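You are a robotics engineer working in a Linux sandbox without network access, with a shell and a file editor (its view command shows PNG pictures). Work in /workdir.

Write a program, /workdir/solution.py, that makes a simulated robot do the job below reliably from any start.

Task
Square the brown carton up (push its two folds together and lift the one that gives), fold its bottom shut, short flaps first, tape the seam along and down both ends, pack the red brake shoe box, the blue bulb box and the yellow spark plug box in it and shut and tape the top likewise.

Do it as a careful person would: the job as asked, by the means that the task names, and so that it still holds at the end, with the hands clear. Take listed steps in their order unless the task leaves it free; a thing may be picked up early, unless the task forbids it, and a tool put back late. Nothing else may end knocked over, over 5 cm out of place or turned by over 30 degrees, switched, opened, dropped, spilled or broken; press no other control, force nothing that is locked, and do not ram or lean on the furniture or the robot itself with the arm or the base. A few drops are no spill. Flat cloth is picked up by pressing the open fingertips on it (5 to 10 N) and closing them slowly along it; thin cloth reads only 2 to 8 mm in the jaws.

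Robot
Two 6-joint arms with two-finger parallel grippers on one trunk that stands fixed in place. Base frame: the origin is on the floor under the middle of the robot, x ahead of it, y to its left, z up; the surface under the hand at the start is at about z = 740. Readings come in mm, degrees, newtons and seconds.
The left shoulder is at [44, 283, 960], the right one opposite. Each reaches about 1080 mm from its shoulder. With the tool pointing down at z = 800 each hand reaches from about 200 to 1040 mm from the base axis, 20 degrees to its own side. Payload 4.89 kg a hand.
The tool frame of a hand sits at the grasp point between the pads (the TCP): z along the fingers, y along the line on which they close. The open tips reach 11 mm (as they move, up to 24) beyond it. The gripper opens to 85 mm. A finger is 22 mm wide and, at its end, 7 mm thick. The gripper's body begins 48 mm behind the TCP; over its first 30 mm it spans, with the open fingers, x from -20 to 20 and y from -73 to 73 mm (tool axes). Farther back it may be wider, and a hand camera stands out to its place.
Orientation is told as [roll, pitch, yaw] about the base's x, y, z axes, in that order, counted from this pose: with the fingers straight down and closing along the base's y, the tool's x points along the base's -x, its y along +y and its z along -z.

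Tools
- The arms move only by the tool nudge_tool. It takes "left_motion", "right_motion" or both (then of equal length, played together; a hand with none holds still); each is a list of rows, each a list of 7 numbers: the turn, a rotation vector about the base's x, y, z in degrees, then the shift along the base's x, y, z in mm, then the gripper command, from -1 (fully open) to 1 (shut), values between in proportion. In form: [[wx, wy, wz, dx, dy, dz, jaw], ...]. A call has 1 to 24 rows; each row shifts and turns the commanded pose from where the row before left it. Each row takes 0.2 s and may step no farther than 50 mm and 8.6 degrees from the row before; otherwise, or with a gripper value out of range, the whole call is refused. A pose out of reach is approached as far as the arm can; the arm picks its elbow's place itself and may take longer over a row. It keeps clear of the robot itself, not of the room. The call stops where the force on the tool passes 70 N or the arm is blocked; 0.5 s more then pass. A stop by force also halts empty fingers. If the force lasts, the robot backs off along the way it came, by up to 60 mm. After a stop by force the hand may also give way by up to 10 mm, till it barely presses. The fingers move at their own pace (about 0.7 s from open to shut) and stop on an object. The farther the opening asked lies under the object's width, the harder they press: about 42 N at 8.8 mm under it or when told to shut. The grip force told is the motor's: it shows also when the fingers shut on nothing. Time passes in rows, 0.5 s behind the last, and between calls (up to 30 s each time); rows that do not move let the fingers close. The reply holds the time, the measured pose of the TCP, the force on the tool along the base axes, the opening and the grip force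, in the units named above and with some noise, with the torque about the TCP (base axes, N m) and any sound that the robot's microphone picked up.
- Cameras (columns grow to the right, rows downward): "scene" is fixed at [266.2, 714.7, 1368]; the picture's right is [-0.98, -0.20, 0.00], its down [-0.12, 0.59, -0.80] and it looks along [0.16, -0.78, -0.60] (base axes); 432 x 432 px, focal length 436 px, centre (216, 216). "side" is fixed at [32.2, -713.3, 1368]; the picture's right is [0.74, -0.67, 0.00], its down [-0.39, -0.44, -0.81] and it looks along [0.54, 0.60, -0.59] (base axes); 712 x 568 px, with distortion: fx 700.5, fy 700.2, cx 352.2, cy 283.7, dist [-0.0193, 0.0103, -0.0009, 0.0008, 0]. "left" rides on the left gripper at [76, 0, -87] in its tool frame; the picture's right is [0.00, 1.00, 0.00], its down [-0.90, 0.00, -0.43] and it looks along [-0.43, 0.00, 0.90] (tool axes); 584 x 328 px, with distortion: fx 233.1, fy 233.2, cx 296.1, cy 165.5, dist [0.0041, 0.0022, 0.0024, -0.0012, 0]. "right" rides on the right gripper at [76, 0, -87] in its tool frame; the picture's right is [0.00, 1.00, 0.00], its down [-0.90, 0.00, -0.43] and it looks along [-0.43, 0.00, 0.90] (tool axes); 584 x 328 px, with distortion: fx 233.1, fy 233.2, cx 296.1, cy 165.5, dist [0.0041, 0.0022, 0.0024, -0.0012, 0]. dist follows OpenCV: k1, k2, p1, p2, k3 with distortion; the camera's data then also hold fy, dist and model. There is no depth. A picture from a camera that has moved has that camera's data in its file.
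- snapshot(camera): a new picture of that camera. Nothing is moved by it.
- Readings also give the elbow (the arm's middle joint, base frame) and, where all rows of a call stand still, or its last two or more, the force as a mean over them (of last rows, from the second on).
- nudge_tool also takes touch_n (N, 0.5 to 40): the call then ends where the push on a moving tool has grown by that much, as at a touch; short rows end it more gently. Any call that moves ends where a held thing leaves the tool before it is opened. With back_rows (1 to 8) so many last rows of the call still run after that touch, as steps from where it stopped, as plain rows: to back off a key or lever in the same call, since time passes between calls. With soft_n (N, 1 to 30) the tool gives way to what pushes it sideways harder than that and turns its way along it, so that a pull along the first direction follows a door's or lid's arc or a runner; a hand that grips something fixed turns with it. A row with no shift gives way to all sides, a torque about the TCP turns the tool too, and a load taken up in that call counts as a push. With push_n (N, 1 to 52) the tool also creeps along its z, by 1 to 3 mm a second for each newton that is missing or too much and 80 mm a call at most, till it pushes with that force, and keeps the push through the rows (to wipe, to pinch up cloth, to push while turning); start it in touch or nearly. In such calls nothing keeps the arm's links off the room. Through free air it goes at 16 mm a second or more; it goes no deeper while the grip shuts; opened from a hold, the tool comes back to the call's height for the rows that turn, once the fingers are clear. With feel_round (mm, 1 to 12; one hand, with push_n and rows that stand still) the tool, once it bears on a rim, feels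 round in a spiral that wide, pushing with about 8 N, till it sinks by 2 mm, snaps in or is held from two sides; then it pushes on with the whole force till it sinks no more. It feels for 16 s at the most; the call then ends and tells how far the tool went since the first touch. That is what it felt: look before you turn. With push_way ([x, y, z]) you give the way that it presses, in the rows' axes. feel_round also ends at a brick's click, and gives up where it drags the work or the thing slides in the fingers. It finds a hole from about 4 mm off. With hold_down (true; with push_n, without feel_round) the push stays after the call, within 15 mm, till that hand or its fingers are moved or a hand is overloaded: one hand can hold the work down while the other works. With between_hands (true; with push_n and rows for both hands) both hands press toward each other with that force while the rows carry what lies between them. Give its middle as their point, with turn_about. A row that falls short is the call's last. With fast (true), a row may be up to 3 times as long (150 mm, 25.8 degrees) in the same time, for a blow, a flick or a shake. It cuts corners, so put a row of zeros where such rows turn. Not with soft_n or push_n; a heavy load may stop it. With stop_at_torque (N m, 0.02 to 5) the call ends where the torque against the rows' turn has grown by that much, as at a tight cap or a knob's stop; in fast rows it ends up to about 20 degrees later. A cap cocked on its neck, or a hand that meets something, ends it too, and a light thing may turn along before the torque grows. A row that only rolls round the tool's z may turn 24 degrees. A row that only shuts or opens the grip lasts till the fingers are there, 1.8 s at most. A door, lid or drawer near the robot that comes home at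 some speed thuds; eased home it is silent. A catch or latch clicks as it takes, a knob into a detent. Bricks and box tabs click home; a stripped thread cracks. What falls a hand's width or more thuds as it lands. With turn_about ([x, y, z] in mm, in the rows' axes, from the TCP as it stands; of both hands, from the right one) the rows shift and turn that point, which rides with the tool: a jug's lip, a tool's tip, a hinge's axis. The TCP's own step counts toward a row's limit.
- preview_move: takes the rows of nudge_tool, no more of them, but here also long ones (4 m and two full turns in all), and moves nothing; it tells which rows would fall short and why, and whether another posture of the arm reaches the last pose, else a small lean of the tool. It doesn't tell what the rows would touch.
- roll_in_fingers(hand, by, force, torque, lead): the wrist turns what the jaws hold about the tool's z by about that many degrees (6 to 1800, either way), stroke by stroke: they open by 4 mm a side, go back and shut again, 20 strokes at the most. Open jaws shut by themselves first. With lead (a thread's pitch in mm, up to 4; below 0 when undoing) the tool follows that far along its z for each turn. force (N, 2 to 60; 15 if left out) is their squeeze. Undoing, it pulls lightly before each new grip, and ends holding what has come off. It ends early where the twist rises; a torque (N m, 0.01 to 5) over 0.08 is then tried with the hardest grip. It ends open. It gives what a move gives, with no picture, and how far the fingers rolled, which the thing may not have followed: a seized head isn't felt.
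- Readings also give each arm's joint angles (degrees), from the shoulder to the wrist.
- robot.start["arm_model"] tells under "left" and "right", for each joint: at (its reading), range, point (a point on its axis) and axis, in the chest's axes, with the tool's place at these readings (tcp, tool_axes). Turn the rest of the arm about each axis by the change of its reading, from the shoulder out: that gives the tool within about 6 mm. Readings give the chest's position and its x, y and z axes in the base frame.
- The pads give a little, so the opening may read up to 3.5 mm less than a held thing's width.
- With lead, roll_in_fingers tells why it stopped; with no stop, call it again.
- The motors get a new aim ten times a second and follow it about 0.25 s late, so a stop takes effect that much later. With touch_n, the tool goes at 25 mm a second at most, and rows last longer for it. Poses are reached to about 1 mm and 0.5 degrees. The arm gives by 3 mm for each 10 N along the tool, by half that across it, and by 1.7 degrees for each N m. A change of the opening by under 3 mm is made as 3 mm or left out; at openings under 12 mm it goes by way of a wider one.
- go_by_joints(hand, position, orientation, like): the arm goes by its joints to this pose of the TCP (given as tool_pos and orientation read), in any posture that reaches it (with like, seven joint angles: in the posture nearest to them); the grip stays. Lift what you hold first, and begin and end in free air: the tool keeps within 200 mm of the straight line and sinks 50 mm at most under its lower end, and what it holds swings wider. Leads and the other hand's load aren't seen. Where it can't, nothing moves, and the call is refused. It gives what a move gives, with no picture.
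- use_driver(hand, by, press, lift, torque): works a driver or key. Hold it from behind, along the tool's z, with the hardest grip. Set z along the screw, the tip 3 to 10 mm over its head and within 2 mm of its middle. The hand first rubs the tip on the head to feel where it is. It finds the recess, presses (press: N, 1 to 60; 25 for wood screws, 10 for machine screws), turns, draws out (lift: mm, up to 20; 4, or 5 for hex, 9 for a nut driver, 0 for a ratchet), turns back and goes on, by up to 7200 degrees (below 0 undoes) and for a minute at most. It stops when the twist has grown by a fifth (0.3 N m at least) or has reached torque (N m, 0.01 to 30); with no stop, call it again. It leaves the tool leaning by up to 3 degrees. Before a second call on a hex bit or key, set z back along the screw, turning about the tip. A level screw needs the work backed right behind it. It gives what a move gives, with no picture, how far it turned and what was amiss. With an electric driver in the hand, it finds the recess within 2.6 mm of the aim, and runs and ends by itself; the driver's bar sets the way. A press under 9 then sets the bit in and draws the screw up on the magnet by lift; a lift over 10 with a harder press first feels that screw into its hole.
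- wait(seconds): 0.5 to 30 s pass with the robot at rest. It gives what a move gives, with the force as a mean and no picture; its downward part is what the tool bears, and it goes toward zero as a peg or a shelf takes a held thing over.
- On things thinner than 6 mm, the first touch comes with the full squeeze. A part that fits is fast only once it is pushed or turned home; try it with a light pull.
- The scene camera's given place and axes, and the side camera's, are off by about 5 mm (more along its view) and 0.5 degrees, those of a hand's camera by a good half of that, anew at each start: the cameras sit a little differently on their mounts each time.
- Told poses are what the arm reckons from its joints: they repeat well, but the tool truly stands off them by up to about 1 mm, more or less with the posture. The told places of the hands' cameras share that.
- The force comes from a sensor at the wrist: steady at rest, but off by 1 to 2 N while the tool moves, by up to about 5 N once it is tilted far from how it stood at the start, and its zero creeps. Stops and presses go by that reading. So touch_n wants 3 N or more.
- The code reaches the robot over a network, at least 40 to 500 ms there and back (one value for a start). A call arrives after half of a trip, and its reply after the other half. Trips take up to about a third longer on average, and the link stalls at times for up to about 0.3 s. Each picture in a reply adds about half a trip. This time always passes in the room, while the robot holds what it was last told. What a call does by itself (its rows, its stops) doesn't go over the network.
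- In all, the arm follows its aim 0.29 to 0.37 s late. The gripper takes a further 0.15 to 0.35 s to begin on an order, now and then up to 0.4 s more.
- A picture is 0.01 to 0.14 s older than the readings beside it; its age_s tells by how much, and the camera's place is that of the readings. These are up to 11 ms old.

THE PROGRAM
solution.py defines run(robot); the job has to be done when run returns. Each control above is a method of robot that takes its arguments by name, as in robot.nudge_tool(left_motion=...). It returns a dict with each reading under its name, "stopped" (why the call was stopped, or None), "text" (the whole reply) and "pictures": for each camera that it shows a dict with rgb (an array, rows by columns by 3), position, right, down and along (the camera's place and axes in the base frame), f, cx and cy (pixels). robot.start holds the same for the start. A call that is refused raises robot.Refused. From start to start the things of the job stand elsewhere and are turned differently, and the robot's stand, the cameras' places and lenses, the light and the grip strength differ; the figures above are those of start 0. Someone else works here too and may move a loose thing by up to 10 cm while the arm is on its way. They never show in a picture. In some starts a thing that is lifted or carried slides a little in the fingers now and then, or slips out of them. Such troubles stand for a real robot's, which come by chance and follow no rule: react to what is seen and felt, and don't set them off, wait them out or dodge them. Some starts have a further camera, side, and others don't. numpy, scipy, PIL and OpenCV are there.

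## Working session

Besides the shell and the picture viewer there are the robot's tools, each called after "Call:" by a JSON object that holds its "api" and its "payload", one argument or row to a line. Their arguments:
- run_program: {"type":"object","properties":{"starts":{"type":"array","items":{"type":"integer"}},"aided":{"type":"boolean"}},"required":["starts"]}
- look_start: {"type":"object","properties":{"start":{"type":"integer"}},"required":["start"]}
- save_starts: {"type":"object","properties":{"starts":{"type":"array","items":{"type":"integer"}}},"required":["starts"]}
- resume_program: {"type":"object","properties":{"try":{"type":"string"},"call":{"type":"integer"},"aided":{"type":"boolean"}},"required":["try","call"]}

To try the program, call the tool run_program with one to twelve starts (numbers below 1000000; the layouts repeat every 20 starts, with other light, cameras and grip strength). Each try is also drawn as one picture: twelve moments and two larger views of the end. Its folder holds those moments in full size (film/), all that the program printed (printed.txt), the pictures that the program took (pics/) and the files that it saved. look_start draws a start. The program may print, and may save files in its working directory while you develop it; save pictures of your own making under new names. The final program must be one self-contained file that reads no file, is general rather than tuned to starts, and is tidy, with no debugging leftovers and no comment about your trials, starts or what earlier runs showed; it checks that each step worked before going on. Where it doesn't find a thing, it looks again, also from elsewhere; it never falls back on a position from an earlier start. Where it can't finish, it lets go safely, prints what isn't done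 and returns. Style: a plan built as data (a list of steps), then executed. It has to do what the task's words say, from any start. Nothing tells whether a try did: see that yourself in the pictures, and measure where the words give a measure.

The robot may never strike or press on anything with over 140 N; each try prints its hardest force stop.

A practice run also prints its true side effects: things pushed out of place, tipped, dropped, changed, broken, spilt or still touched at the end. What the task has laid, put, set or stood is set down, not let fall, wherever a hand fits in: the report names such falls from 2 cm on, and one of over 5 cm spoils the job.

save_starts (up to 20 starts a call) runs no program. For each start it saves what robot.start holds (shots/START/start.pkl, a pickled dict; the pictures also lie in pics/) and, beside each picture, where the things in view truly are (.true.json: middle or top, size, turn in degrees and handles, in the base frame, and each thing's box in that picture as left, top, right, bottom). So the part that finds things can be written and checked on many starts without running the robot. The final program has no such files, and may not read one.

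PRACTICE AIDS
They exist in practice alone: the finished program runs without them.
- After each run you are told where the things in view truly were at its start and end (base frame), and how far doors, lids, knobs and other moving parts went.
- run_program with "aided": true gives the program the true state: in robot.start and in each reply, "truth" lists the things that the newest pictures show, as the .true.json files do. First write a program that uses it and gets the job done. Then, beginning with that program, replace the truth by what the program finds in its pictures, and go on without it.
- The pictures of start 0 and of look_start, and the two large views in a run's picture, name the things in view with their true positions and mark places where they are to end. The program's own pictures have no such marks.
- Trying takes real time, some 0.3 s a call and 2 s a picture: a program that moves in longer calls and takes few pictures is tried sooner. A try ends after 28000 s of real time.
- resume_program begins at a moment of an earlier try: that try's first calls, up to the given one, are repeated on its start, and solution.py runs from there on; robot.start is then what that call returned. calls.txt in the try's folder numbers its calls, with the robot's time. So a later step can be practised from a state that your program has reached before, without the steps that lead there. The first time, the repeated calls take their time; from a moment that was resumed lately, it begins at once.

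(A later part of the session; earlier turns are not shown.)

Call:
{"api": "run_program", "payload": {
  "starts": [40,41,45,46,49,50,52,53],
  "aided": true
}}

```text
start 40: the program ran to its end; ended at 834 s after 417 calls; force stops 0; side effects: none; picture: runs/058_start40/film.png
truly, at the start (base frame, mm): red brake shoe box middle [491.0, 324.0, 776.0], turned 26.0 degrees; brown carton inside top [347.0, -172.0, 828.0], turned -63.0 degrees; blue bulb box middle [524.0, 240.0, 780.0], turned 22.0 degrees; yellow spark plug box middle [556.0, 162.0, 771.0], turned 19.0 degrees; spares board middle [524.0, 240.0, 749.0], turned 22.0 degrees; carton leaflet middle [819.0, -310.0, 873.0], turned -111.0 degrees; brown carton back top flap middle [547.0, -261.0, 752.0], turned to 0.0 degrees (shut 90.0, open 0.0); brown carton right top flap middle [560.0, -294.0, 745.0], turned to -0.0 degrees (shut 90.0, open 0.0); brown carton left top flap middle [450.0, -80.0, 749.0], turned to 0.0 degrees (shut 90.0, open 0.0); brown carton back wall middle [464.0, -303.0, 752.0], turned to 178.0 degrees (shut 90.0, open 0.0); brown carton front top flap middle [470.0, -109.0, 742.0], turned to 0.0 degrees (shut 90.0, open 0.0); brown carton right wall middle [480.0, -335.0, 745.0], turned to 2.0 degrees (shut 90.0, open 0.0); water tub middle [816.0, 300.0, 767.0], turned -90.0 degrees; brown carton left wall middle [370.0, -121.0, 749.0], turned to 2.0 degrees (shut 90.0, open 0.0); brown carton back bottom flap middle [380.0, -346.0, 752.0], turned to 0.0 degrees (shut 90.0, open 0.0); brown carton right bottom flap middle [399.0, -376.0, 745.0], turned to -0.0 degrees (shut 90.0, open 0.0)
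truly, at the end (base frame, mm): brown carton middle [499.0, -266.0, 792.0], turned -125.0 degrees; red tape gun middle [420.0, -562.0, 769.0], turned -3.0 degrees; brown carton right top flap middle [380.0, -282.0, 839.0], turned to 90.0 degrees (shut 90.0, open 0.0); brown carton right wall middle [356.0, -318.0, 792.0], turned to 88.6 degrees (shut 90.0, open 0.0); brown carton front top flap middle [463.0, -242.0, 843.0], turned to 90.3 degrees (shut 90.0, open 0.0); spares board middle [524.0, 240.0, 749.0], turned 22.0 degrees; brown carton back top flap middle [389.0, -195.0, 843.0], turned to 90.3 degrees (shut 90.0, open 0.0)
truly, parts that move: brown carton back top flap turns from 90 (shut) to 0 (open) degrees: 0 at the start, 0 to 90.3 on the way, 90.3 at the end; brown carton right top flap turns from 90 (shut) to 0 (open) degrees: -0 at the start, -0 to 120.7 on the way, 90 at the end; brown carton left top flap turns from 90 (shut) to 0 (open) degrees: 0 at the start, 0 to 117.6 on the way, 90 at the end; brown carton back wall turns from 90 (shut) to 0 (open) degrees: 178 at the start, 45 to 178 on the way, 91.4 at the end; brown carton front top flap turns from 90 (shut) to 0 (open) degrees: 0 at the start, -1.7 to 90.3 on the way, 90.3 at the end; brown carton right wall turns from 90 (shut) to 0 (open) degrees: 2 at the start, 2 to 135 on the way, 88.6 at the end; brown carton left wall turns from 90 (shut) to 0 (open) degrees: 2 at the start, 2 to 135 on the way, 88.6 at the end; brown carton back bottom flap turns from 90 (shut) to 0 (open) degrees: 0 at the start, 0 to 90.3 on the way, 90 at the end
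[417 834s] all done

start 41: the program ran to its end; ended at 145 s after 57 calls; force stops 0; side effects: none; picture: runs/058_start41/film.png
truly, at the start (base frame, mm): red brake shoe box middle [521.0, 117.0, 776.0], turned -102.0 degrees; brown carton inside top [288.0, -137.0, 828.0], turned -90.0 degrees; blue bulb box middle [434.0, 141.0, 780.0], turned -106.0 degrees; yellow spark plug box middle [353.0, 164.0, 771.0], turned -109.0 degrees; carton leaflet middle [793.0, -309.0, 873.0], turned -96.0 degrees; spares board middle [434.0, 141.0, 749.0], turned -106.0 degrees; brown carton back top flap middle [425.0, -308.0, 752.0], turned to 0.0 degrees (shut 90.0, open 0.0); brown carton right top flap middle [421.0, -343.0, 745.0], turned to -0.0 degrees (shut 90.0, open 0.0); red tape gun middle [440.0, -566.0, 769.0], turned -2.0 degrees; brown carton left top flap middle [423.0, -103.0, 749.0], turned to 0.0 degrees (shut 90.0, open 0.0); water tub middle [766.0, 300.0, 767.0], turned -90.0 degrees; brown carton front top flap middle [427.0, -138.0, 742.0], turned to 0.0 degrees (shut 90.0, open 0.0); brown carton left wall middle [333.0, -102.0, 749.0], turned to 2.0 degrees (shut 90.0, open 0.0); brown carton back wall middle [332.0, -307.0, 752.0], turned to 178.0 degrees (shut 90.0, open 0.0); brown carton right wall middle [331.0, -343.0, 745.0], turned to 2.0 degrees (shut 90.0, open 0.0); yellow duster middle [609.0, -743.0, 762.0], its own corners [[668.0, -720.0, 745.0], [715.0, -784.0, 757.0], [559.0, -685.0, 783.0], [604.0, -653.0, 741.0]], 20% lying open
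truly, at the end (base frame, mm): brown carton middle [333.0, -137.0, 742.0], turned -90.0 degrees; red brake shoe box middle [521.0, 117.0, 776.0], turned -102.0 degrees; blue bulb box middle [434.0, 141.0, 780.0], turned -106.0 degrees; brown carton left wall middle [333.0, -102.0, 749.0], turned to 2.0 degrees (shut 90.0, open 0.0); brown carton right wall middle [331.0, -343.0, 745.0], turned to 2.0 degrees (shut 90.0, open 0.0); brown carton left top flap middle [423.0, -103.0, 749.0], turned to 0.0 degrees (shut 90.0, open 0.0); brown carton left bottom flap middle [243.0, -102.0, 749.0], turned to 0.0 degrees (shut 90.0, open 0.0); brown carton right top flap middle [421.0, -343.0, 745.0], turned to -0.0 degrees (shut 90.0, open 0.0); brown carton right bottom flap middle [241.0, -342.0, 745.0], turned to -0.0 degrees (shut 90.0, open 0.0); brown carton back wall middle [332.0, -307.0, 752.0], turned to 178.0 degrees (shut 90.0, open 0.0); spares board middle [434.0, 141.0, 749.0], turned -106.0 degrees; red tape gun middle [440.0, -566.0, 769.0], turned -2.0 degrees; brown carton front top flap middle [427.0, -138.0, 742.0], turned to 0.0 degrees (shut 90.0, open 0.0); brown carton front bottom flap middle [239.0, -137.0, 742.0], turned to 0.0 degrees (shut 90.0, open 0.0); brown carton back top flap middle [425.0, -308.0, 752.0], turned to 0.0 degrees (shut 90.0, open 0.0); brown carton back bottom flap middle [238.0, -307.0, 752.0], turned to 0.0 degrees (shut 90.0, open 0.0)
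truly, parts that move: brown carton back top flap turns from 90 (shut) to 0 (open) degrees: 0 at the start, 0 to 0 on the way, 0 at the end; brown carton right top flap turns from 90 (shut) to 0 (open) degrees: -0 at the start, -0 to -0 on the way, -0 at the end; brown carton left top flap turns from 90 (shut) to 0 (open) degrees: 0 at the start, 0 to 0 on the way, 0 at the end; brown carton front top flap turns from 90 (shut) to 0 (open) degrees: 0 at the start, 0 to 0 on the way, 0 at the end; brown carton left wall turns from 90 (shut) to 0 (open) degrees: 2 at the start, 2 to 2 on the way, 2 at the end; brown carton back wall turns from 90 (shut) to 0 (open) degrees: 178 at the start, 178 to 178 on the way, 178 at the end; brown carton right wall turns from 90 (shut) to 0 (open) degrees: 2 at the start, 2 to 2 on the way, 2 at the end; brown carton right bottom flap turns from 90 (shut) to 0 (open) degrees: -0 at the start, -0 to -0 on the way, -0 at the end
[26 66s] TROUBLE square () a move was stopped: a pose was out of reach
[41 105s] TROUBLE square () a move was stopped: a pose was out of reach
[56 145s] TROUBLE square () a move was stopped: a pose was out of reach
Traceback (most recent call last):
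  File "solution.py", line 1961, in steps
    if not job.do(*entry): job.say('GAVE UP at',k,brief=True); break
           ~~~~~~^^^^^^^^
  File "solution.py", line 1339, in do
    trouble = self.attempt(step, *details)
  File "solution.py", line 1869, in attempt
    if s.troubles>=s.most or s.read['t']>1300: raise KeyError('enough')
                                               ^^^^^^^^^^^^^^^^^^^^^^^^
KeyError: 'enough'

start 45: the program ran to its end; ended at 964 s after 457 calls; force stops 0; side effects: none; picture: runs/058_start45/film.png
truly, at the start (base frame, mm): brown carton middle [431.0, -165.0, 742.0], turned -90.0 degrees; red brake shoe box middle [398.0, 85.0, 776.0], turned 126.0 degrees; brown carton inside top [386.0, -165.0, 828.0], turned -90.0 degrees; blue bulb box middle [474.0, 133.0, 780.0], turned 122.0 degrees; yellow spark plug box middle [546.0, 178.0, 771.0], turned 119.0 degrees; spares board middle [474.0, 133.0, 749.0], turned 122.0 degrees; brown carton back top flap middle [525.0, -335.0, 752.0], turned to 0.0 degrees (shut 90.0, open 0.0); water tub middle [816.0, 250.0, 767.0], turned -90.0 degrees; brown carton back wall middle [431.0, -335.0, 752.0], turned to 178.0 degrees (shut 90.0, open 0.0); brown carton front top flap middle [525.0, -165.0, 742.0], turned to 0.0 degrees (shut 90.0, open 0.0); brown carton left top flap middle [521.0, -130.0, 749.0], turned to 0.0 degrees (shut 90.0, open 0.0); brown carton right top flap middle [521.0, -370.0, 745.0], turned to -0.0 degrees (shut 90.0, open 0.0); brown carton left wall middle [431.0, -130.0, 749.0], turned to 2.0 degrees (shut 90.0, open 0.0); brown carton right wall middle [431.0, -370.0, 745.0], turned to 2.0 degrees (shut 90.0, open 0.0); brown carton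 back bottom flap middle [337.0, -335.0, 752.0], turned to 0.0 degrees (shut 90.0, open 0.0); brown carton front bottom flap middle [337.0, -165.0, 742.0], turned to 0.0 degrees (shut 90.0, open 0.0)
truly, at the end (base frame, mm): brown carton middle [527.0, -265.0, 792.0], turned -126.0 degrees; brown carton right top flap middle [409.0, -280.0, 839.0], turned to 90.0 degrees (shut 90.0, open 0.0); red tape gun middle [465.0, -588.0, 769.0], turned -1.0 degrees; brown carton right wall middle [384.0, -315.0, 792.0], turned to 88.7 degrees (shut 90.0, open 0.0); brown carton front top flap middle [492.0, -240.0, 843.0], turned to 90.3 degrees (shut 90.0, open 0.0); brown carton back top flap middle [418.0, -193.0, 843.0], turned to 90.3 degrees (shut 90.0, open 0.0)
truly, parts that move: brown carton back top flap turns from 90 (shut) to 0 (open) degrees: 0 at the start, -0.3 to 90.3 on the way, 90.3 at the end; brown carton back wall turns from 90 (shut) to 0 (open) degrees: 178 at the start, 45 to 178 on the way, 91.3 at the end; brown carton front top flap turns from 90 (shut) to 0 (open) degrees: 0 at the start, -0.8 to 90.3 on the way, 90.3 at the end; brown carton left top flap turns from 90 (shut) to 0 (open) degrees: 0 at the start, 0 to 118.5 on the way, 90 at the end; brown carton right top flap turns from 90 (shut) to 0 (open) degrees: -0 at the start, -0 to 120.9 on the way, 90 at the end; brown carton left wall turns from 90 (shut) to 0 (open) degrees: 2 at the start, 2 to 135 on the way, 88.7 at the end; brown carton right wall turns from 90 (shut) to 0 (open) degrees: 2 at the start, 2 to 135 on the way, 88.7 at the end; brown carton back bottom flap turns from 90 (shut) to 0 (open) degrees: 0 at the start, 0 to 90.3 on the way, 90 at the end
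[263 556s] TROUBLE pack ('blue',) something was in the way
[457 964s] all done

start 46: the program ran to its end; ended at 1050 s after 609 calls; force stops 0; side effects: none; picture: runs/058_start46/film.png
truly, at the start (base frame, mm): brown carton middle [376.0, -216.0, 742.0], turned -28.0 degrees; red brake shoe box middle [401.0, 241.0, 776.0], turned -19.0 degrees; brown carton inside top [355.0, -255.0, 828.0], turned -28.0 degrees; blue bulb box middle [366.0, 158.0, 780.0], turned -23.0 degrees; yellow spark plug box middle [334.0, 79.0, 771.0], turned -26.0 degrees; brown carton right bottom flap middle [515.0, -391.0, 745.0], turned to -0.0 degrees (shut 90.0, open 0.0); brown carton back bottom flap middle [483.0, -378.0, 752.0], turned to 0.0 degrees (shut 90.0, open 0.0); red tape gun middle [432.0, -598.0, 769.0], turned -9.0 degrees; water tub middle [766.0, 250.0, 767.0], turned -90.0 degrees; brown carton back wall middle [526.0, -295.0, 752.0], turned to 178.0 degrees (shut 90.0, open 0.0); brown carton right top flap middle [599.0, -231.0, 745.0], turned to -0.0 degrees (shut 90.0, open 0.0); brown carton back top flap middle [570.0, -211.0, 752.0], turned to 0.0 degrees (shut 90.0, open 0.0); spares board middle [366.0, 158.0, 749.0], turned -23.0 degrees; brown carton front bottom flap middle [332.0, -299.0, 742.0], turned to 0.0 degrees (shut 90.0, open 0.0); brown carton left bottom flap middle [303.0, -279.0, 749.0], turned to 0.0 degrees (shut 90.0, open 0.0); carton leaflet middle [811.0, -206.0, 873.0], turned -83.0 degrees
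truly, at the end (base frame, mm): brown carton middle [485.0, -304.0, 792.0], turned -125.0 degrees; brown carton right top flap middle [366.0, -319.0, 839.0], turned to 90.0 degrees (shut 90.0, open 0.0); brown carton front top flap middle [449.0, -279.0, 843.0], turned to 90.3 degrees (shut 90.0, open 0.0); red tape gun middle [439.0, -598.0, 769.0], turned -9.0 degrees; brown carton right wall middle [342.0, -355.0, 792.0], turned to 88.6 degrees (shut 90.0, open 0.0); brown carton back top flap middle [376.0, -232.0, 843.0], turned to 90.3 degrees (shut 90.0, open 0.0); spares board middle [366.0, 158.0, 749.0], turned -23.0 degrees
truly, parts that move: brown carton right bottom flap turns from 90 (shut) to 0 (open) degrees: -0 at the start, -0 to 149.2 on the way, 89.8 at the end; brown carton back bottom flap turns from 90 (shut) to 0 (open) degrees: 0 at the start, 0 to 90.3 on the way, 90 at the end; brown carton back wall turns from 90 (shut) to 0 (open) degrees: 178 at the start, 45 to 178 on the way, 91.4 at the end; brown carton right top flap turns from 90 (shut) to 0 (open) degrees: -0 at the start, -0 to 118.7 on the way, 90 at the end; brown carton back top flap turns from 90 (shut) to 0 (open) degrees: 0 at the start, 0 to 90.3 on the way, 90.3 at the end; brown carton front bottom flap turns from 90 (shut) to 0 (open) degrees: 0 at the start, 0 to 90.3 on the way, 90 at the end; brown carton left bottom flap turns from 90 (shut) to 0 (open) degrees: 0 at the start, 0 to 148.5 on the way, 89.8 at the end; brown carton left wall turns from 90 (shut) to 0 (open) degrees: 2 at the start, 2 to 135 on the way, 88.6 at the end
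[168 320s] TROUBLE tape (0,) no tape is heard coming off the roll
[259 461s] TROUBLE tape (0,) no tape is heard coming off the roll
[609 1050s] all done

start 49: the program ran to its end; ended at 893 s after 433 calls; force stops 0; side effects: none; picture: runs/058_start49/film.png
truly, at the start (base frame, mm): brown carton middle [433.0, -202.0, 742.0], turned -36.0 degrees; red brake shoe box middle [301.0, 102.0, 776.0], turned 84.0 degrees; brown carton inside top [407.0, -238.0, 828.0], turned -36.0 degrees; blue bulb box middle [390.0, 87.0, 780.0], turned 81.0 degrees; yellow spark plug box middle [474.0, 74.0, 771.0], turned 77.0 degrees; brown carton back bottom flap middle [516.0, -377.0, 752.0], turned to 0.0 degrees (shut 90.0, open 0.0); brown carton right bottom flap middle [547.0, -395.0, 745.0], turned to -0.0 degrees (shut 90.0, open 0.0); water tub middle [766.0, 200.0, 767.0], turned -90.0 degrees; brown carton back wall middle [571.0, -301.0, 752.0], turned to 178.0 degrees (shut 90.0, open 0.0); brown carton front top flap middle [487.0, -126.0, 742.0], turned to 0.0 degrees (shut 90.0, open 0.0); brown carton left top flap middle [456.0, -109.0, 749.0], turned to 0.0 degrees (shut 90.0, open 0.0); brown carton back top flap middle [625.0, -225.0, 752.0], turned to 0.0 degrees (shut 90.0, open 0.0); brown carton front bottom flap middle [378.0, -278.0, 742.0], turned to 0.0 degrees (shut 90.0, open 0.0); spares board middle [390.0, 87.0, 749.0], turned 81.0 degrees; red tape gun middle [469.0, -650.0, 769.0], turned -4.0 degrees; brown carton right top flap middle [652.0, -248.0, 745.0], turned to 0.0 degrees (shut 90.0, open 0.0)
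truly, at the end (base frame, mm): brown carton middle [487.0, -318.0, 792.0], turned -126.0 degrees; brown carton right top flap middle [370.0, -332.0, 839.0], turned to 90.0 degrees (shut 90.0, open 0.0); brown carton front top flap middle [452.0, -293.0, 843.0], turned to 90.3 degrees (shut 90.0, open 0.0); brown carton right wall middle [345.0, -367.0, 792.0], turned to 89.2 degrees (shut 90.0, open 0.0); brown carton back top flap middle [380.0, -244.0, 843.0], turned to 90.3 degrees (shut 90.0, open 0.0); red tape gun middle [469.0, -648.0, 769.0], turned -5.0 degrees; brown carton left top flap middle [462.0, -204.0, 839.0], turned to 90.0 degrees (shut 90.0, open 0.0)
truly, parts that move: brown carton back bottom flap turns from 90 (shut) to 0 (open) degrees: 0 at the start, 0 to 90.4 on the way, 90 at the end; brown carton right bottom flap turns from 90 (shut) to 0 (open) degrees: -0 at the start, -0 to 148.8 on the way, 89.8 at the end; brown carton back wall turns from 90 (shut) to 0 (open) degrees: 178 at the start, 45 to 178 on the way, 90.8 at the end; brown carton front top flap turns from 90 (shut) to 0 (open) degrees: 0 at the start, -0.9 to 90.3 on the way, 90.3 at the end; brown carton left top flap turns from 90 (shut) to 0 (open) degrees: 0 at the start, 0 to 117 on the way, 90 at the end; brown carton back top flap turns from 90 (shut) to 0 (open) degrees: 0 at the start, -0.1 to 90.3 on the way, 90.3 at the end; brown carton front bottom flap turns from 90 (shut) to 0 (open) degrees: 0 at the start, 0 to 90.4 on the way, 90 at the end; brown carton right top flap turns from 90 (shut) to 0 (open) degrees: 0 at the start, 0 to 119.5 on the way, 90 at the end
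[433 892s] all done

start 50: the program ran to its end; ended at 856 s after 470 calls; force stops 0; side effects: none; picture: runs/058_start50/film.png
truly, at the start (base frame, mm): brown carton middle [410.0, -176.0, 742.0], turned -98.0 degrees; red brake shoe box middle [413.0, 58.0, 776.0], turned -143.0 degrees; brown carton inside top [366.0, -170.0, 828.0], turned -98.0 degrees; blue bulb box middle [364.0, 133.0, 780.0], turned -147.0 degrees; yellow spark plug box middle [318.0, 204.0, 771.0], turned -150.0 degrees; brown carton back top flap middle [479.0, -358.0, 752.0], turned to 0.0 degrees (shut 90.0, open 0.0); water tub middle [766.0, 200.0, 767.0], turned -90.0 degrees; brown carton right top flap middle [470.0, -392.0, 745.0], turned to -0.0 degrees (shut 90.0, open 0.0); brown carton front top flap middle [503.0, -190.0, 742.0], turned to 0.0 degrees (shut 90.0, open 0.0); carton leaflet middle [810.0, -202.0, 873.0], turned -78.0 degrees; brown carton back wall middle [386.0, -344.0, 752.0], turned to 178.0 degrees (shut 90.0, open 0.0); brown carton left top flap middle [505.0, -154.0, 749.0], turned to 0.0 degrees (shut 90.0, open 0.0); brown carton right wall middle [381.0, -379.0, 745.0], turned to 2.0 degrees (shut 90.0, open 0.0); brown carton left wall middle [416.0, -141.0, 749.0], turned to 2.0 degrees (shut 90.0, open 0.0); spares board middle [364.0, 133.0, 749.0], turned -147.0 degrees; brown carton back bottom flap middle [293.0, -331.0, 752.0], turned to 0.0 degrees (shut 90.0, open 0.0)
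truly, at the end (base frame, mm): brown carton middle [487.0, -313.0, 792.0], turned -126.0 degrees; brown carton right top flap middle [369.0, -328.0, 839.0], turned to 90.0 degrees (shut 90.0, open 0.0); brown carton front top flap middle [452.0, -288.0, 843.0], turned to 90.3 degrees (shut 90.0, open 0.0); brown carton right wall middle [344.0, -363.0, 792.0], turned to 88.6 degrees (shut 90.0, open 0.0); red tape gun middle [385.0, -658.0, 769.0], turned 7.0 degrees; brown carton back top flap middle [379.0, -240.0, 843.0], turned to 90.3 degrees (shut 90.0, open 0.0); spares board middle [364.0, 133.0, 749.0], turned -147.0 degrees
truly, parts that move: brown carton back top flap turns from 90 (shut) to 0 (open) degrees: 0 at the start, -0.5 to 90.3 on the way, 90.3 at the end; brown carton right top flap turns from 90 (shut) to 0 (open) degrees: -0 at the start, -0 to 119.4 on the way, 90 at the end; brown carton front top flap turns from 90 (shut) to 0 (open) degrees: 0 at the start, -0.7 to 90.3 on the way, 90.3 at the end; brown carton back wall turns from 90 (shut) to 0 (open) degrees: 178 at the start, 45 to 178 on the way, 91.4 at the end; brown carton left top flap turns from 90 (shut) to 0 (open) degrees: 0 at the start, 0 to 118.7 on the way, 90 at the end; brown carton right wall turns from 90 (shut) to 0 (open) degrees: 2 at the start, 2 to 135 on the way, 88.6 at the end; brown carton left wall turns from 90 (shut) to 0 (open) degrees: 2 at the start, 2 to 135 on the way, 88.6 at the end; brown carton back bottom flap turns from 90 (shut) to 0 (open) degrees: 0 at the start, 0 to 90.3 on the way, 90 at the end
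[120 250s] TROUBLE tape (0,) no tape is heard coming off the roll
[470 856s] all done

start 52: the program ran to its end; ended at 642 s after 347 calls; force stops 1, the hardest at 70 N; side effects: none; picture: runs/058_start52/film.png
truly, at the start (base frame, mm): brown carton middle [472.0, -182.0, 742.0], turned -88.0 degrees; red brake shoe box middle [370.0, 128.0, 776.0], turned 128.0 degrees; brown carton inside top [428.0, -184.0, 828.0], turned -88.0 degrees; blue bulb box middle [445.0, 178.0, 780.0], turned 124.0 degrees; yellow spark plug box middle [515.0, 226.0, 771.0], turned 121.0 degrees; water tub middle [816.0, 250.0, 767.0], turned -90.0 degrees; brown carton back top flap middle [573.0, -348.0, 752.0], turned to 0.0 degrees (shut 90.0, open 0.0); brown carton back wall middle [479.0, -352.0, 752.0], turned to 178.0 degrees (shut 90.0, open 0.0); spares board middle [445.0, 178.0, 749.0], turned 124.0 degrees; brown carton back bottom flap middle [385.0, -355.0, 752.0], turned to 0.0 degrees (shut 90.0, open 0.0); red tape gun middle [461.0, -589.0, 769.0], turned 0.0 degrees; brown carton front top flap middle [566.0, -179.0, 742.0], turned to 0.0 degrees (shut 90.0, open 0.0); brown carton left top flap middle [561.0, -144.0, 749.0], turned to 0.0 degrees (shut 90.0, open 0.0); brown carton left wall middle [471.0, -147.0, 749.0], turned to 2.0 degrees (shut 90.0, open 0.0); brown carton front bottom flap middle [379.0, -186.0, 742.0], turned to 0.0 degrees (shut 90.0, open 0.0); carton leaflet middle [886.0, -250.0, 873.0], turned -90.0 degrees
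truly, at the end (base frame, mm): brown carton middle [529.0, -269.0, 792.0], turned -127.0 degrees; red brake shoe box middle [477.0, -170.0, 765.0], turned -3.0 degrees; blue bulb box middle [390.0, 125.0, 780.0], turned 127.0 degrees; yellow spark plug box middle [515.0, 226.0, 771.0], turned 121.0 degrees; spares board middle [445.0, 178.0, 749.0], turned 124.0 degrees; brown carton right wall middle [384.0, -317.0, 792.0], turned to 87.8 degrees (shut 90.0, open 0.0); brown carton right top flap middle [384.0, -317.0, 882.0], turned to -0.0 degrees (shut 90.0, open 0.0); brown carton right bottom flap middle [409.0, -281.0, 746.0], turned to 89.9 degrees (shut 90.0, open 0.0); brown carton front bottom flap middle [494.0, -243.0, 742.0], turned to 90.2 degrees (shut 90.0, open 0.0); brown carton front top flap middle [528.0, -269.0, 886.0], turned to 0.5 degrees (shut 90.0, open 0.0); brown carton back bottom flap middle [421.0, -196.0, 742.0], turned to 90.1 degrees (shut 90.0, open 0.0); brown carton back wall middle [386.0, -170.0, 792.0], turned to 92.2 degrees (shut 90.0, open 0.0); brown carton back top flap middle [387.0, -170.0, 886.0], turned to 1.3 degrees (shut 90.0, open 0.0); red tape gun middle [456.0, -590.0, 769.0], turned -1.0 degrees; brown carton left bottom flap middle [506.0, -157.0, 746.0], turned to 89.9 degrees (shut 90.0, open 0.0); brown carton left wall middle [531.0, -122.0, 792.0], turned to 87.8 degrees (shut 90.0, open 0.0)
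truly, parts that move: brown carton back top flap turns from 90 (shut) to 0 (open) degrees: 0 at the start, 0 to 2.5 on the way, 1.3 at the end; brown carton back wall turns from 90 (shut) to 0 (open) degrees: 178 at the start, 45 to 178 on the way, 92.2 at the end; brown carton back bottom flap turns from 90 (shut) to 0 (open) degrees: 0 at the start, 0 to 90.3 on the way, 90.1 at the end; brown carton front top flap turns from 90 (shut) to 0 (open) degrees: 0 at the start, -0.7 to 1 on the way, 0.5 at the end; brown carton left top flap turns from 90 (shut) to 0 (open) degrees: 0 at the start, 0 to 0 on the way, 0 at the end; brown carton left wall turns from 90 (shut) to 0 (open) degrees: 2 at the start, 2 to 135 on the way, 87.8 at the end; brown carton front bottom flap turns from 90 (shut) to 0 (open) degrees: 0 at the start, 0 to 90.3 on the way, 90.2 at the end; brown carton left bottom flap turns from 90 (shut) to 0 (open) degrees: 0 at the start, 0 to 148.8 on the way, 89.9 at the end
[116 248s] TROUBLE tape (0,) a move was stopped: stopped in row 14 (right hand): the held thing left the tool; the commanded pose is now the measured one
[136 282s] FETCH 2 (319, -532, -8) true [[321.0, -531.0, 772.0]] -8.0 90
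[150 317s] TROUBLE tape (0,) a move was stopped: stopped in row 11 (right hand): the force on the tool passed its limit at 70 N (the readings are from after the stop); th
[159 332s] FETCH 2 (318, -547, -1) true [[321.0, -547.0, 772.0]] -1.0 90
[346 642s] TROUBLE pack ('blue',) the blue box was not caught
Traceback (most recent call last):
  File "solution.py", line 1961, in steps
    if not job.do(*entry): job.say('GAVE UP at',k,brief=True); break
           ~~~~~~^^^^^^^^
  File "solution.py", line 1339, in do
    trouble = self.attempt(step, *details)
  File "solution.py", line 1869, in attempt
    if s.troubles>=s.most or s.read['t']>1300: raise KeyError('enough')
                                               ^^^^^^^^^^^^^^^^^^^^^^^^
KeyError: 'enough'

start 53: the program ran to its end; ended at 800 s after 427 calls; force stops 0; side effects: none; picture: runs/058_start53/film.png
truly, at the start (base frame, mm): brown carton middle [345.0, -159.0, 742.0], turned -63.0 degrees; red brake shoe box middle [433.0, 261.0, 776.0], turned -32.0 degrees; brown carton inside top [306.0, -179.0, 828.0], turned -63.0 degrees; blue bulb box middle [381.0, 188.0, 780.0], turned -36.0 degrees; yellow spark plug box middle [331.0, 119.0, 771.0], turned -39.0 degrees; water tub middle [766.0, 300.0, 767.0], turned -90.0 degrees; carton leaflet middle [774.0, -157.0, 873.0], turned -87.0 degrees; brown carton right top flap middle [519.0, -300.0, 745.0], turned to -0.0 degrees (shut 90.0, open 0.0); brown carton back top flap middle [506.0, -267.0, 752.0], turned to 0.0 degrees (shut 90.0, open 0.0); brown carton right wall middle [439.0, -341.0, 745.0], turned to 2.0 degrees (shut 90.0, open 0.0); brown carton back wall middle [423.0, -310.0, 752.0], turned to 178.0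 degrees (shut 90.0, open 0.0); spares board middle [381.0, 188.0, 749.0], turned -36.0 degrees; red tape gun middle [464.0, -560.0, 769.0], turned 2.0 degrees; brown carton right bottom flap middle [359.0, -382.0, 745.0], turned to -0.0 degrees (shut 90.0, open 0.0); brown carton back bottom flap middle [339.0, -353.0, 752.0], turned to 0.0 degrees (shut 90.0, open 0.0); brown carton front top flap middle [429.0, -116.0, 742.0], turned to 0.0 degrees (shut 90.0, open 0.0)
truly, at the end (base frame, mm): brown carton middle [470.0, -214.0, 792.0], turned -118.0 degrees; red tape gun middle [447.0, -563.0, 769.0], turned 1.0 degrees; brown carton right top flap middle [354.0, -244.0, 839.0], turned to 90.0 degrees (shut 90.0, open 0.0); spares board middle [381.0, 188.0, 749.0], turned -36.0 degrees; brown carton right wall middle [335.0, -282.0, 792.0], turned to 88.6 degrees (shut 90.0, open 0.0); brown carton front top flap middle [432.0, -194.0, 843.0], turned to 90.3 degrees (shut 90.0, open 0.0)
truly, parts that move: brown carton right top flap turns from 90 (shut) to 0 (open) degrees: -0 at the start, -0 to 118.6 on the way, 90 at the end; brown carton back top flap turns from 90 (shut) to 0 (open) degrees: 0 at the start, -0.4 to 90.3 on the way, 90.3 at the end; brown carton right wall turns from 90 (shut) to 0 (open) degrees: 2 at the start, 2 to 135 on the way, 88.6 at the end; brown carton back wall turns from 90 (shut) to 0 (open) degrees: 178 at the start, 45 to 178 on the way, 91.4 at the end; brown carton right bottom flap turns from 90 (shut) to 0 (open) degrees: -0 at the start, -0 to 149.6 on the way, 89.8 at the end; brown carton back bottom flap turns from 90 (shut) to 0 (open) degrees: 0 at the start, 0 to 90.3 on the way, 90 at the end; brown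 carton front top flap turns from 90 (shut) to 0 (open) degrees: 0 at the start, -1 to 90.3 on the way, 90.3 at the end; brown carton left top flap turns from 90 (shut) to 0 (open) degrees: 0 at the start, 0 to 119.6 on the way, 90 at the end
[427 800s] all done
```

```bash
cd /workdir; ls dev; wc -l dev/*.py; cat dev/build.sh; ls runs | tail -20
```

```text
aid.py
aid2.py
bak1
build.sh
core.py
crop.py
dry.py
e_over.py
e_tape.py
geo.py
job.py
layouts.pkl
ld.py
lib.py
lib0.py
mk.sh
mont.py
motion.py
paths.py
places.py
seen.pkl
sight.py
stats.py
t_box.py
t_cal.py
t_carton.py
t_hold.py
t_map.py
t_place.py
t_see.py
t_sur.py
t_things.py
tab.py
things.py
truth.pkl
worlds.pkl
x1.py
x2.py
x3.py
    41 dev/aid.py
   139 dev/aid2.py
   231 dev/core.py
    11 dev/crop.py
    82 dev/dry.py
    31 dev/e_over.py
    15 dev/e_tape.py
    39 dev/geo.py
   528 dev/job.py
    22 dev/ld.py
   117 dev/lib.py
    34 dev/lib0.py
    13 dev/mont.py
   210 dev/motion.py
    65 dev/paths.py
   181 dev/places.py
   210 dev/sight.py
    33 dev/stats.py
    11 dev/t_box.py
    13 dev/t_cal.py
    33 dev/t_carton.py
    21 dev/t_hold.py
    10 dev/t_map.py
    15 dev/t_place.py
    32 dev/t_see.py
    12 dev/t_sur.py
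    23 dev/t_things.py
    12 dev/tab.py
   467 dev/things.py
    31 dev/x1.py
    16 dev/x2.py
    17 dev/x3.py
  2715 total
#!/bin/bash
# usage: build.sh final | build.sh [statefile] < body
cd /workdir
cat dev/core.py dev/motion.py dev/sight.py dev/things.py dev/places.py dev/job.py > /tmp/base.py
if [ "$1" = final ]; then cp /tmp/base.py solution.py; else
{ cat /tmp/base.py dev/aid2.py; if [ -n "$1" ]; then echo "STATE='$(cat $1)'"; echo "resume at call $(cut -d' ' -f1 $1)" >&2; else echo "STATE=None"; fi; cat; } > solution.py; fi
python3 -m py_compile solution.py && python3 -m pyflakes solution.py 2>/dev/null | head
055_start25
055_start30
055_start31
055_start36
056_start21
056_start25
056_start27
056_start29
057_start25
057_start27
057_start29
057_start30
058_start40
058_start41
058_start45
058_start46
058_start49
058_start50
058_start52
058_start53
```

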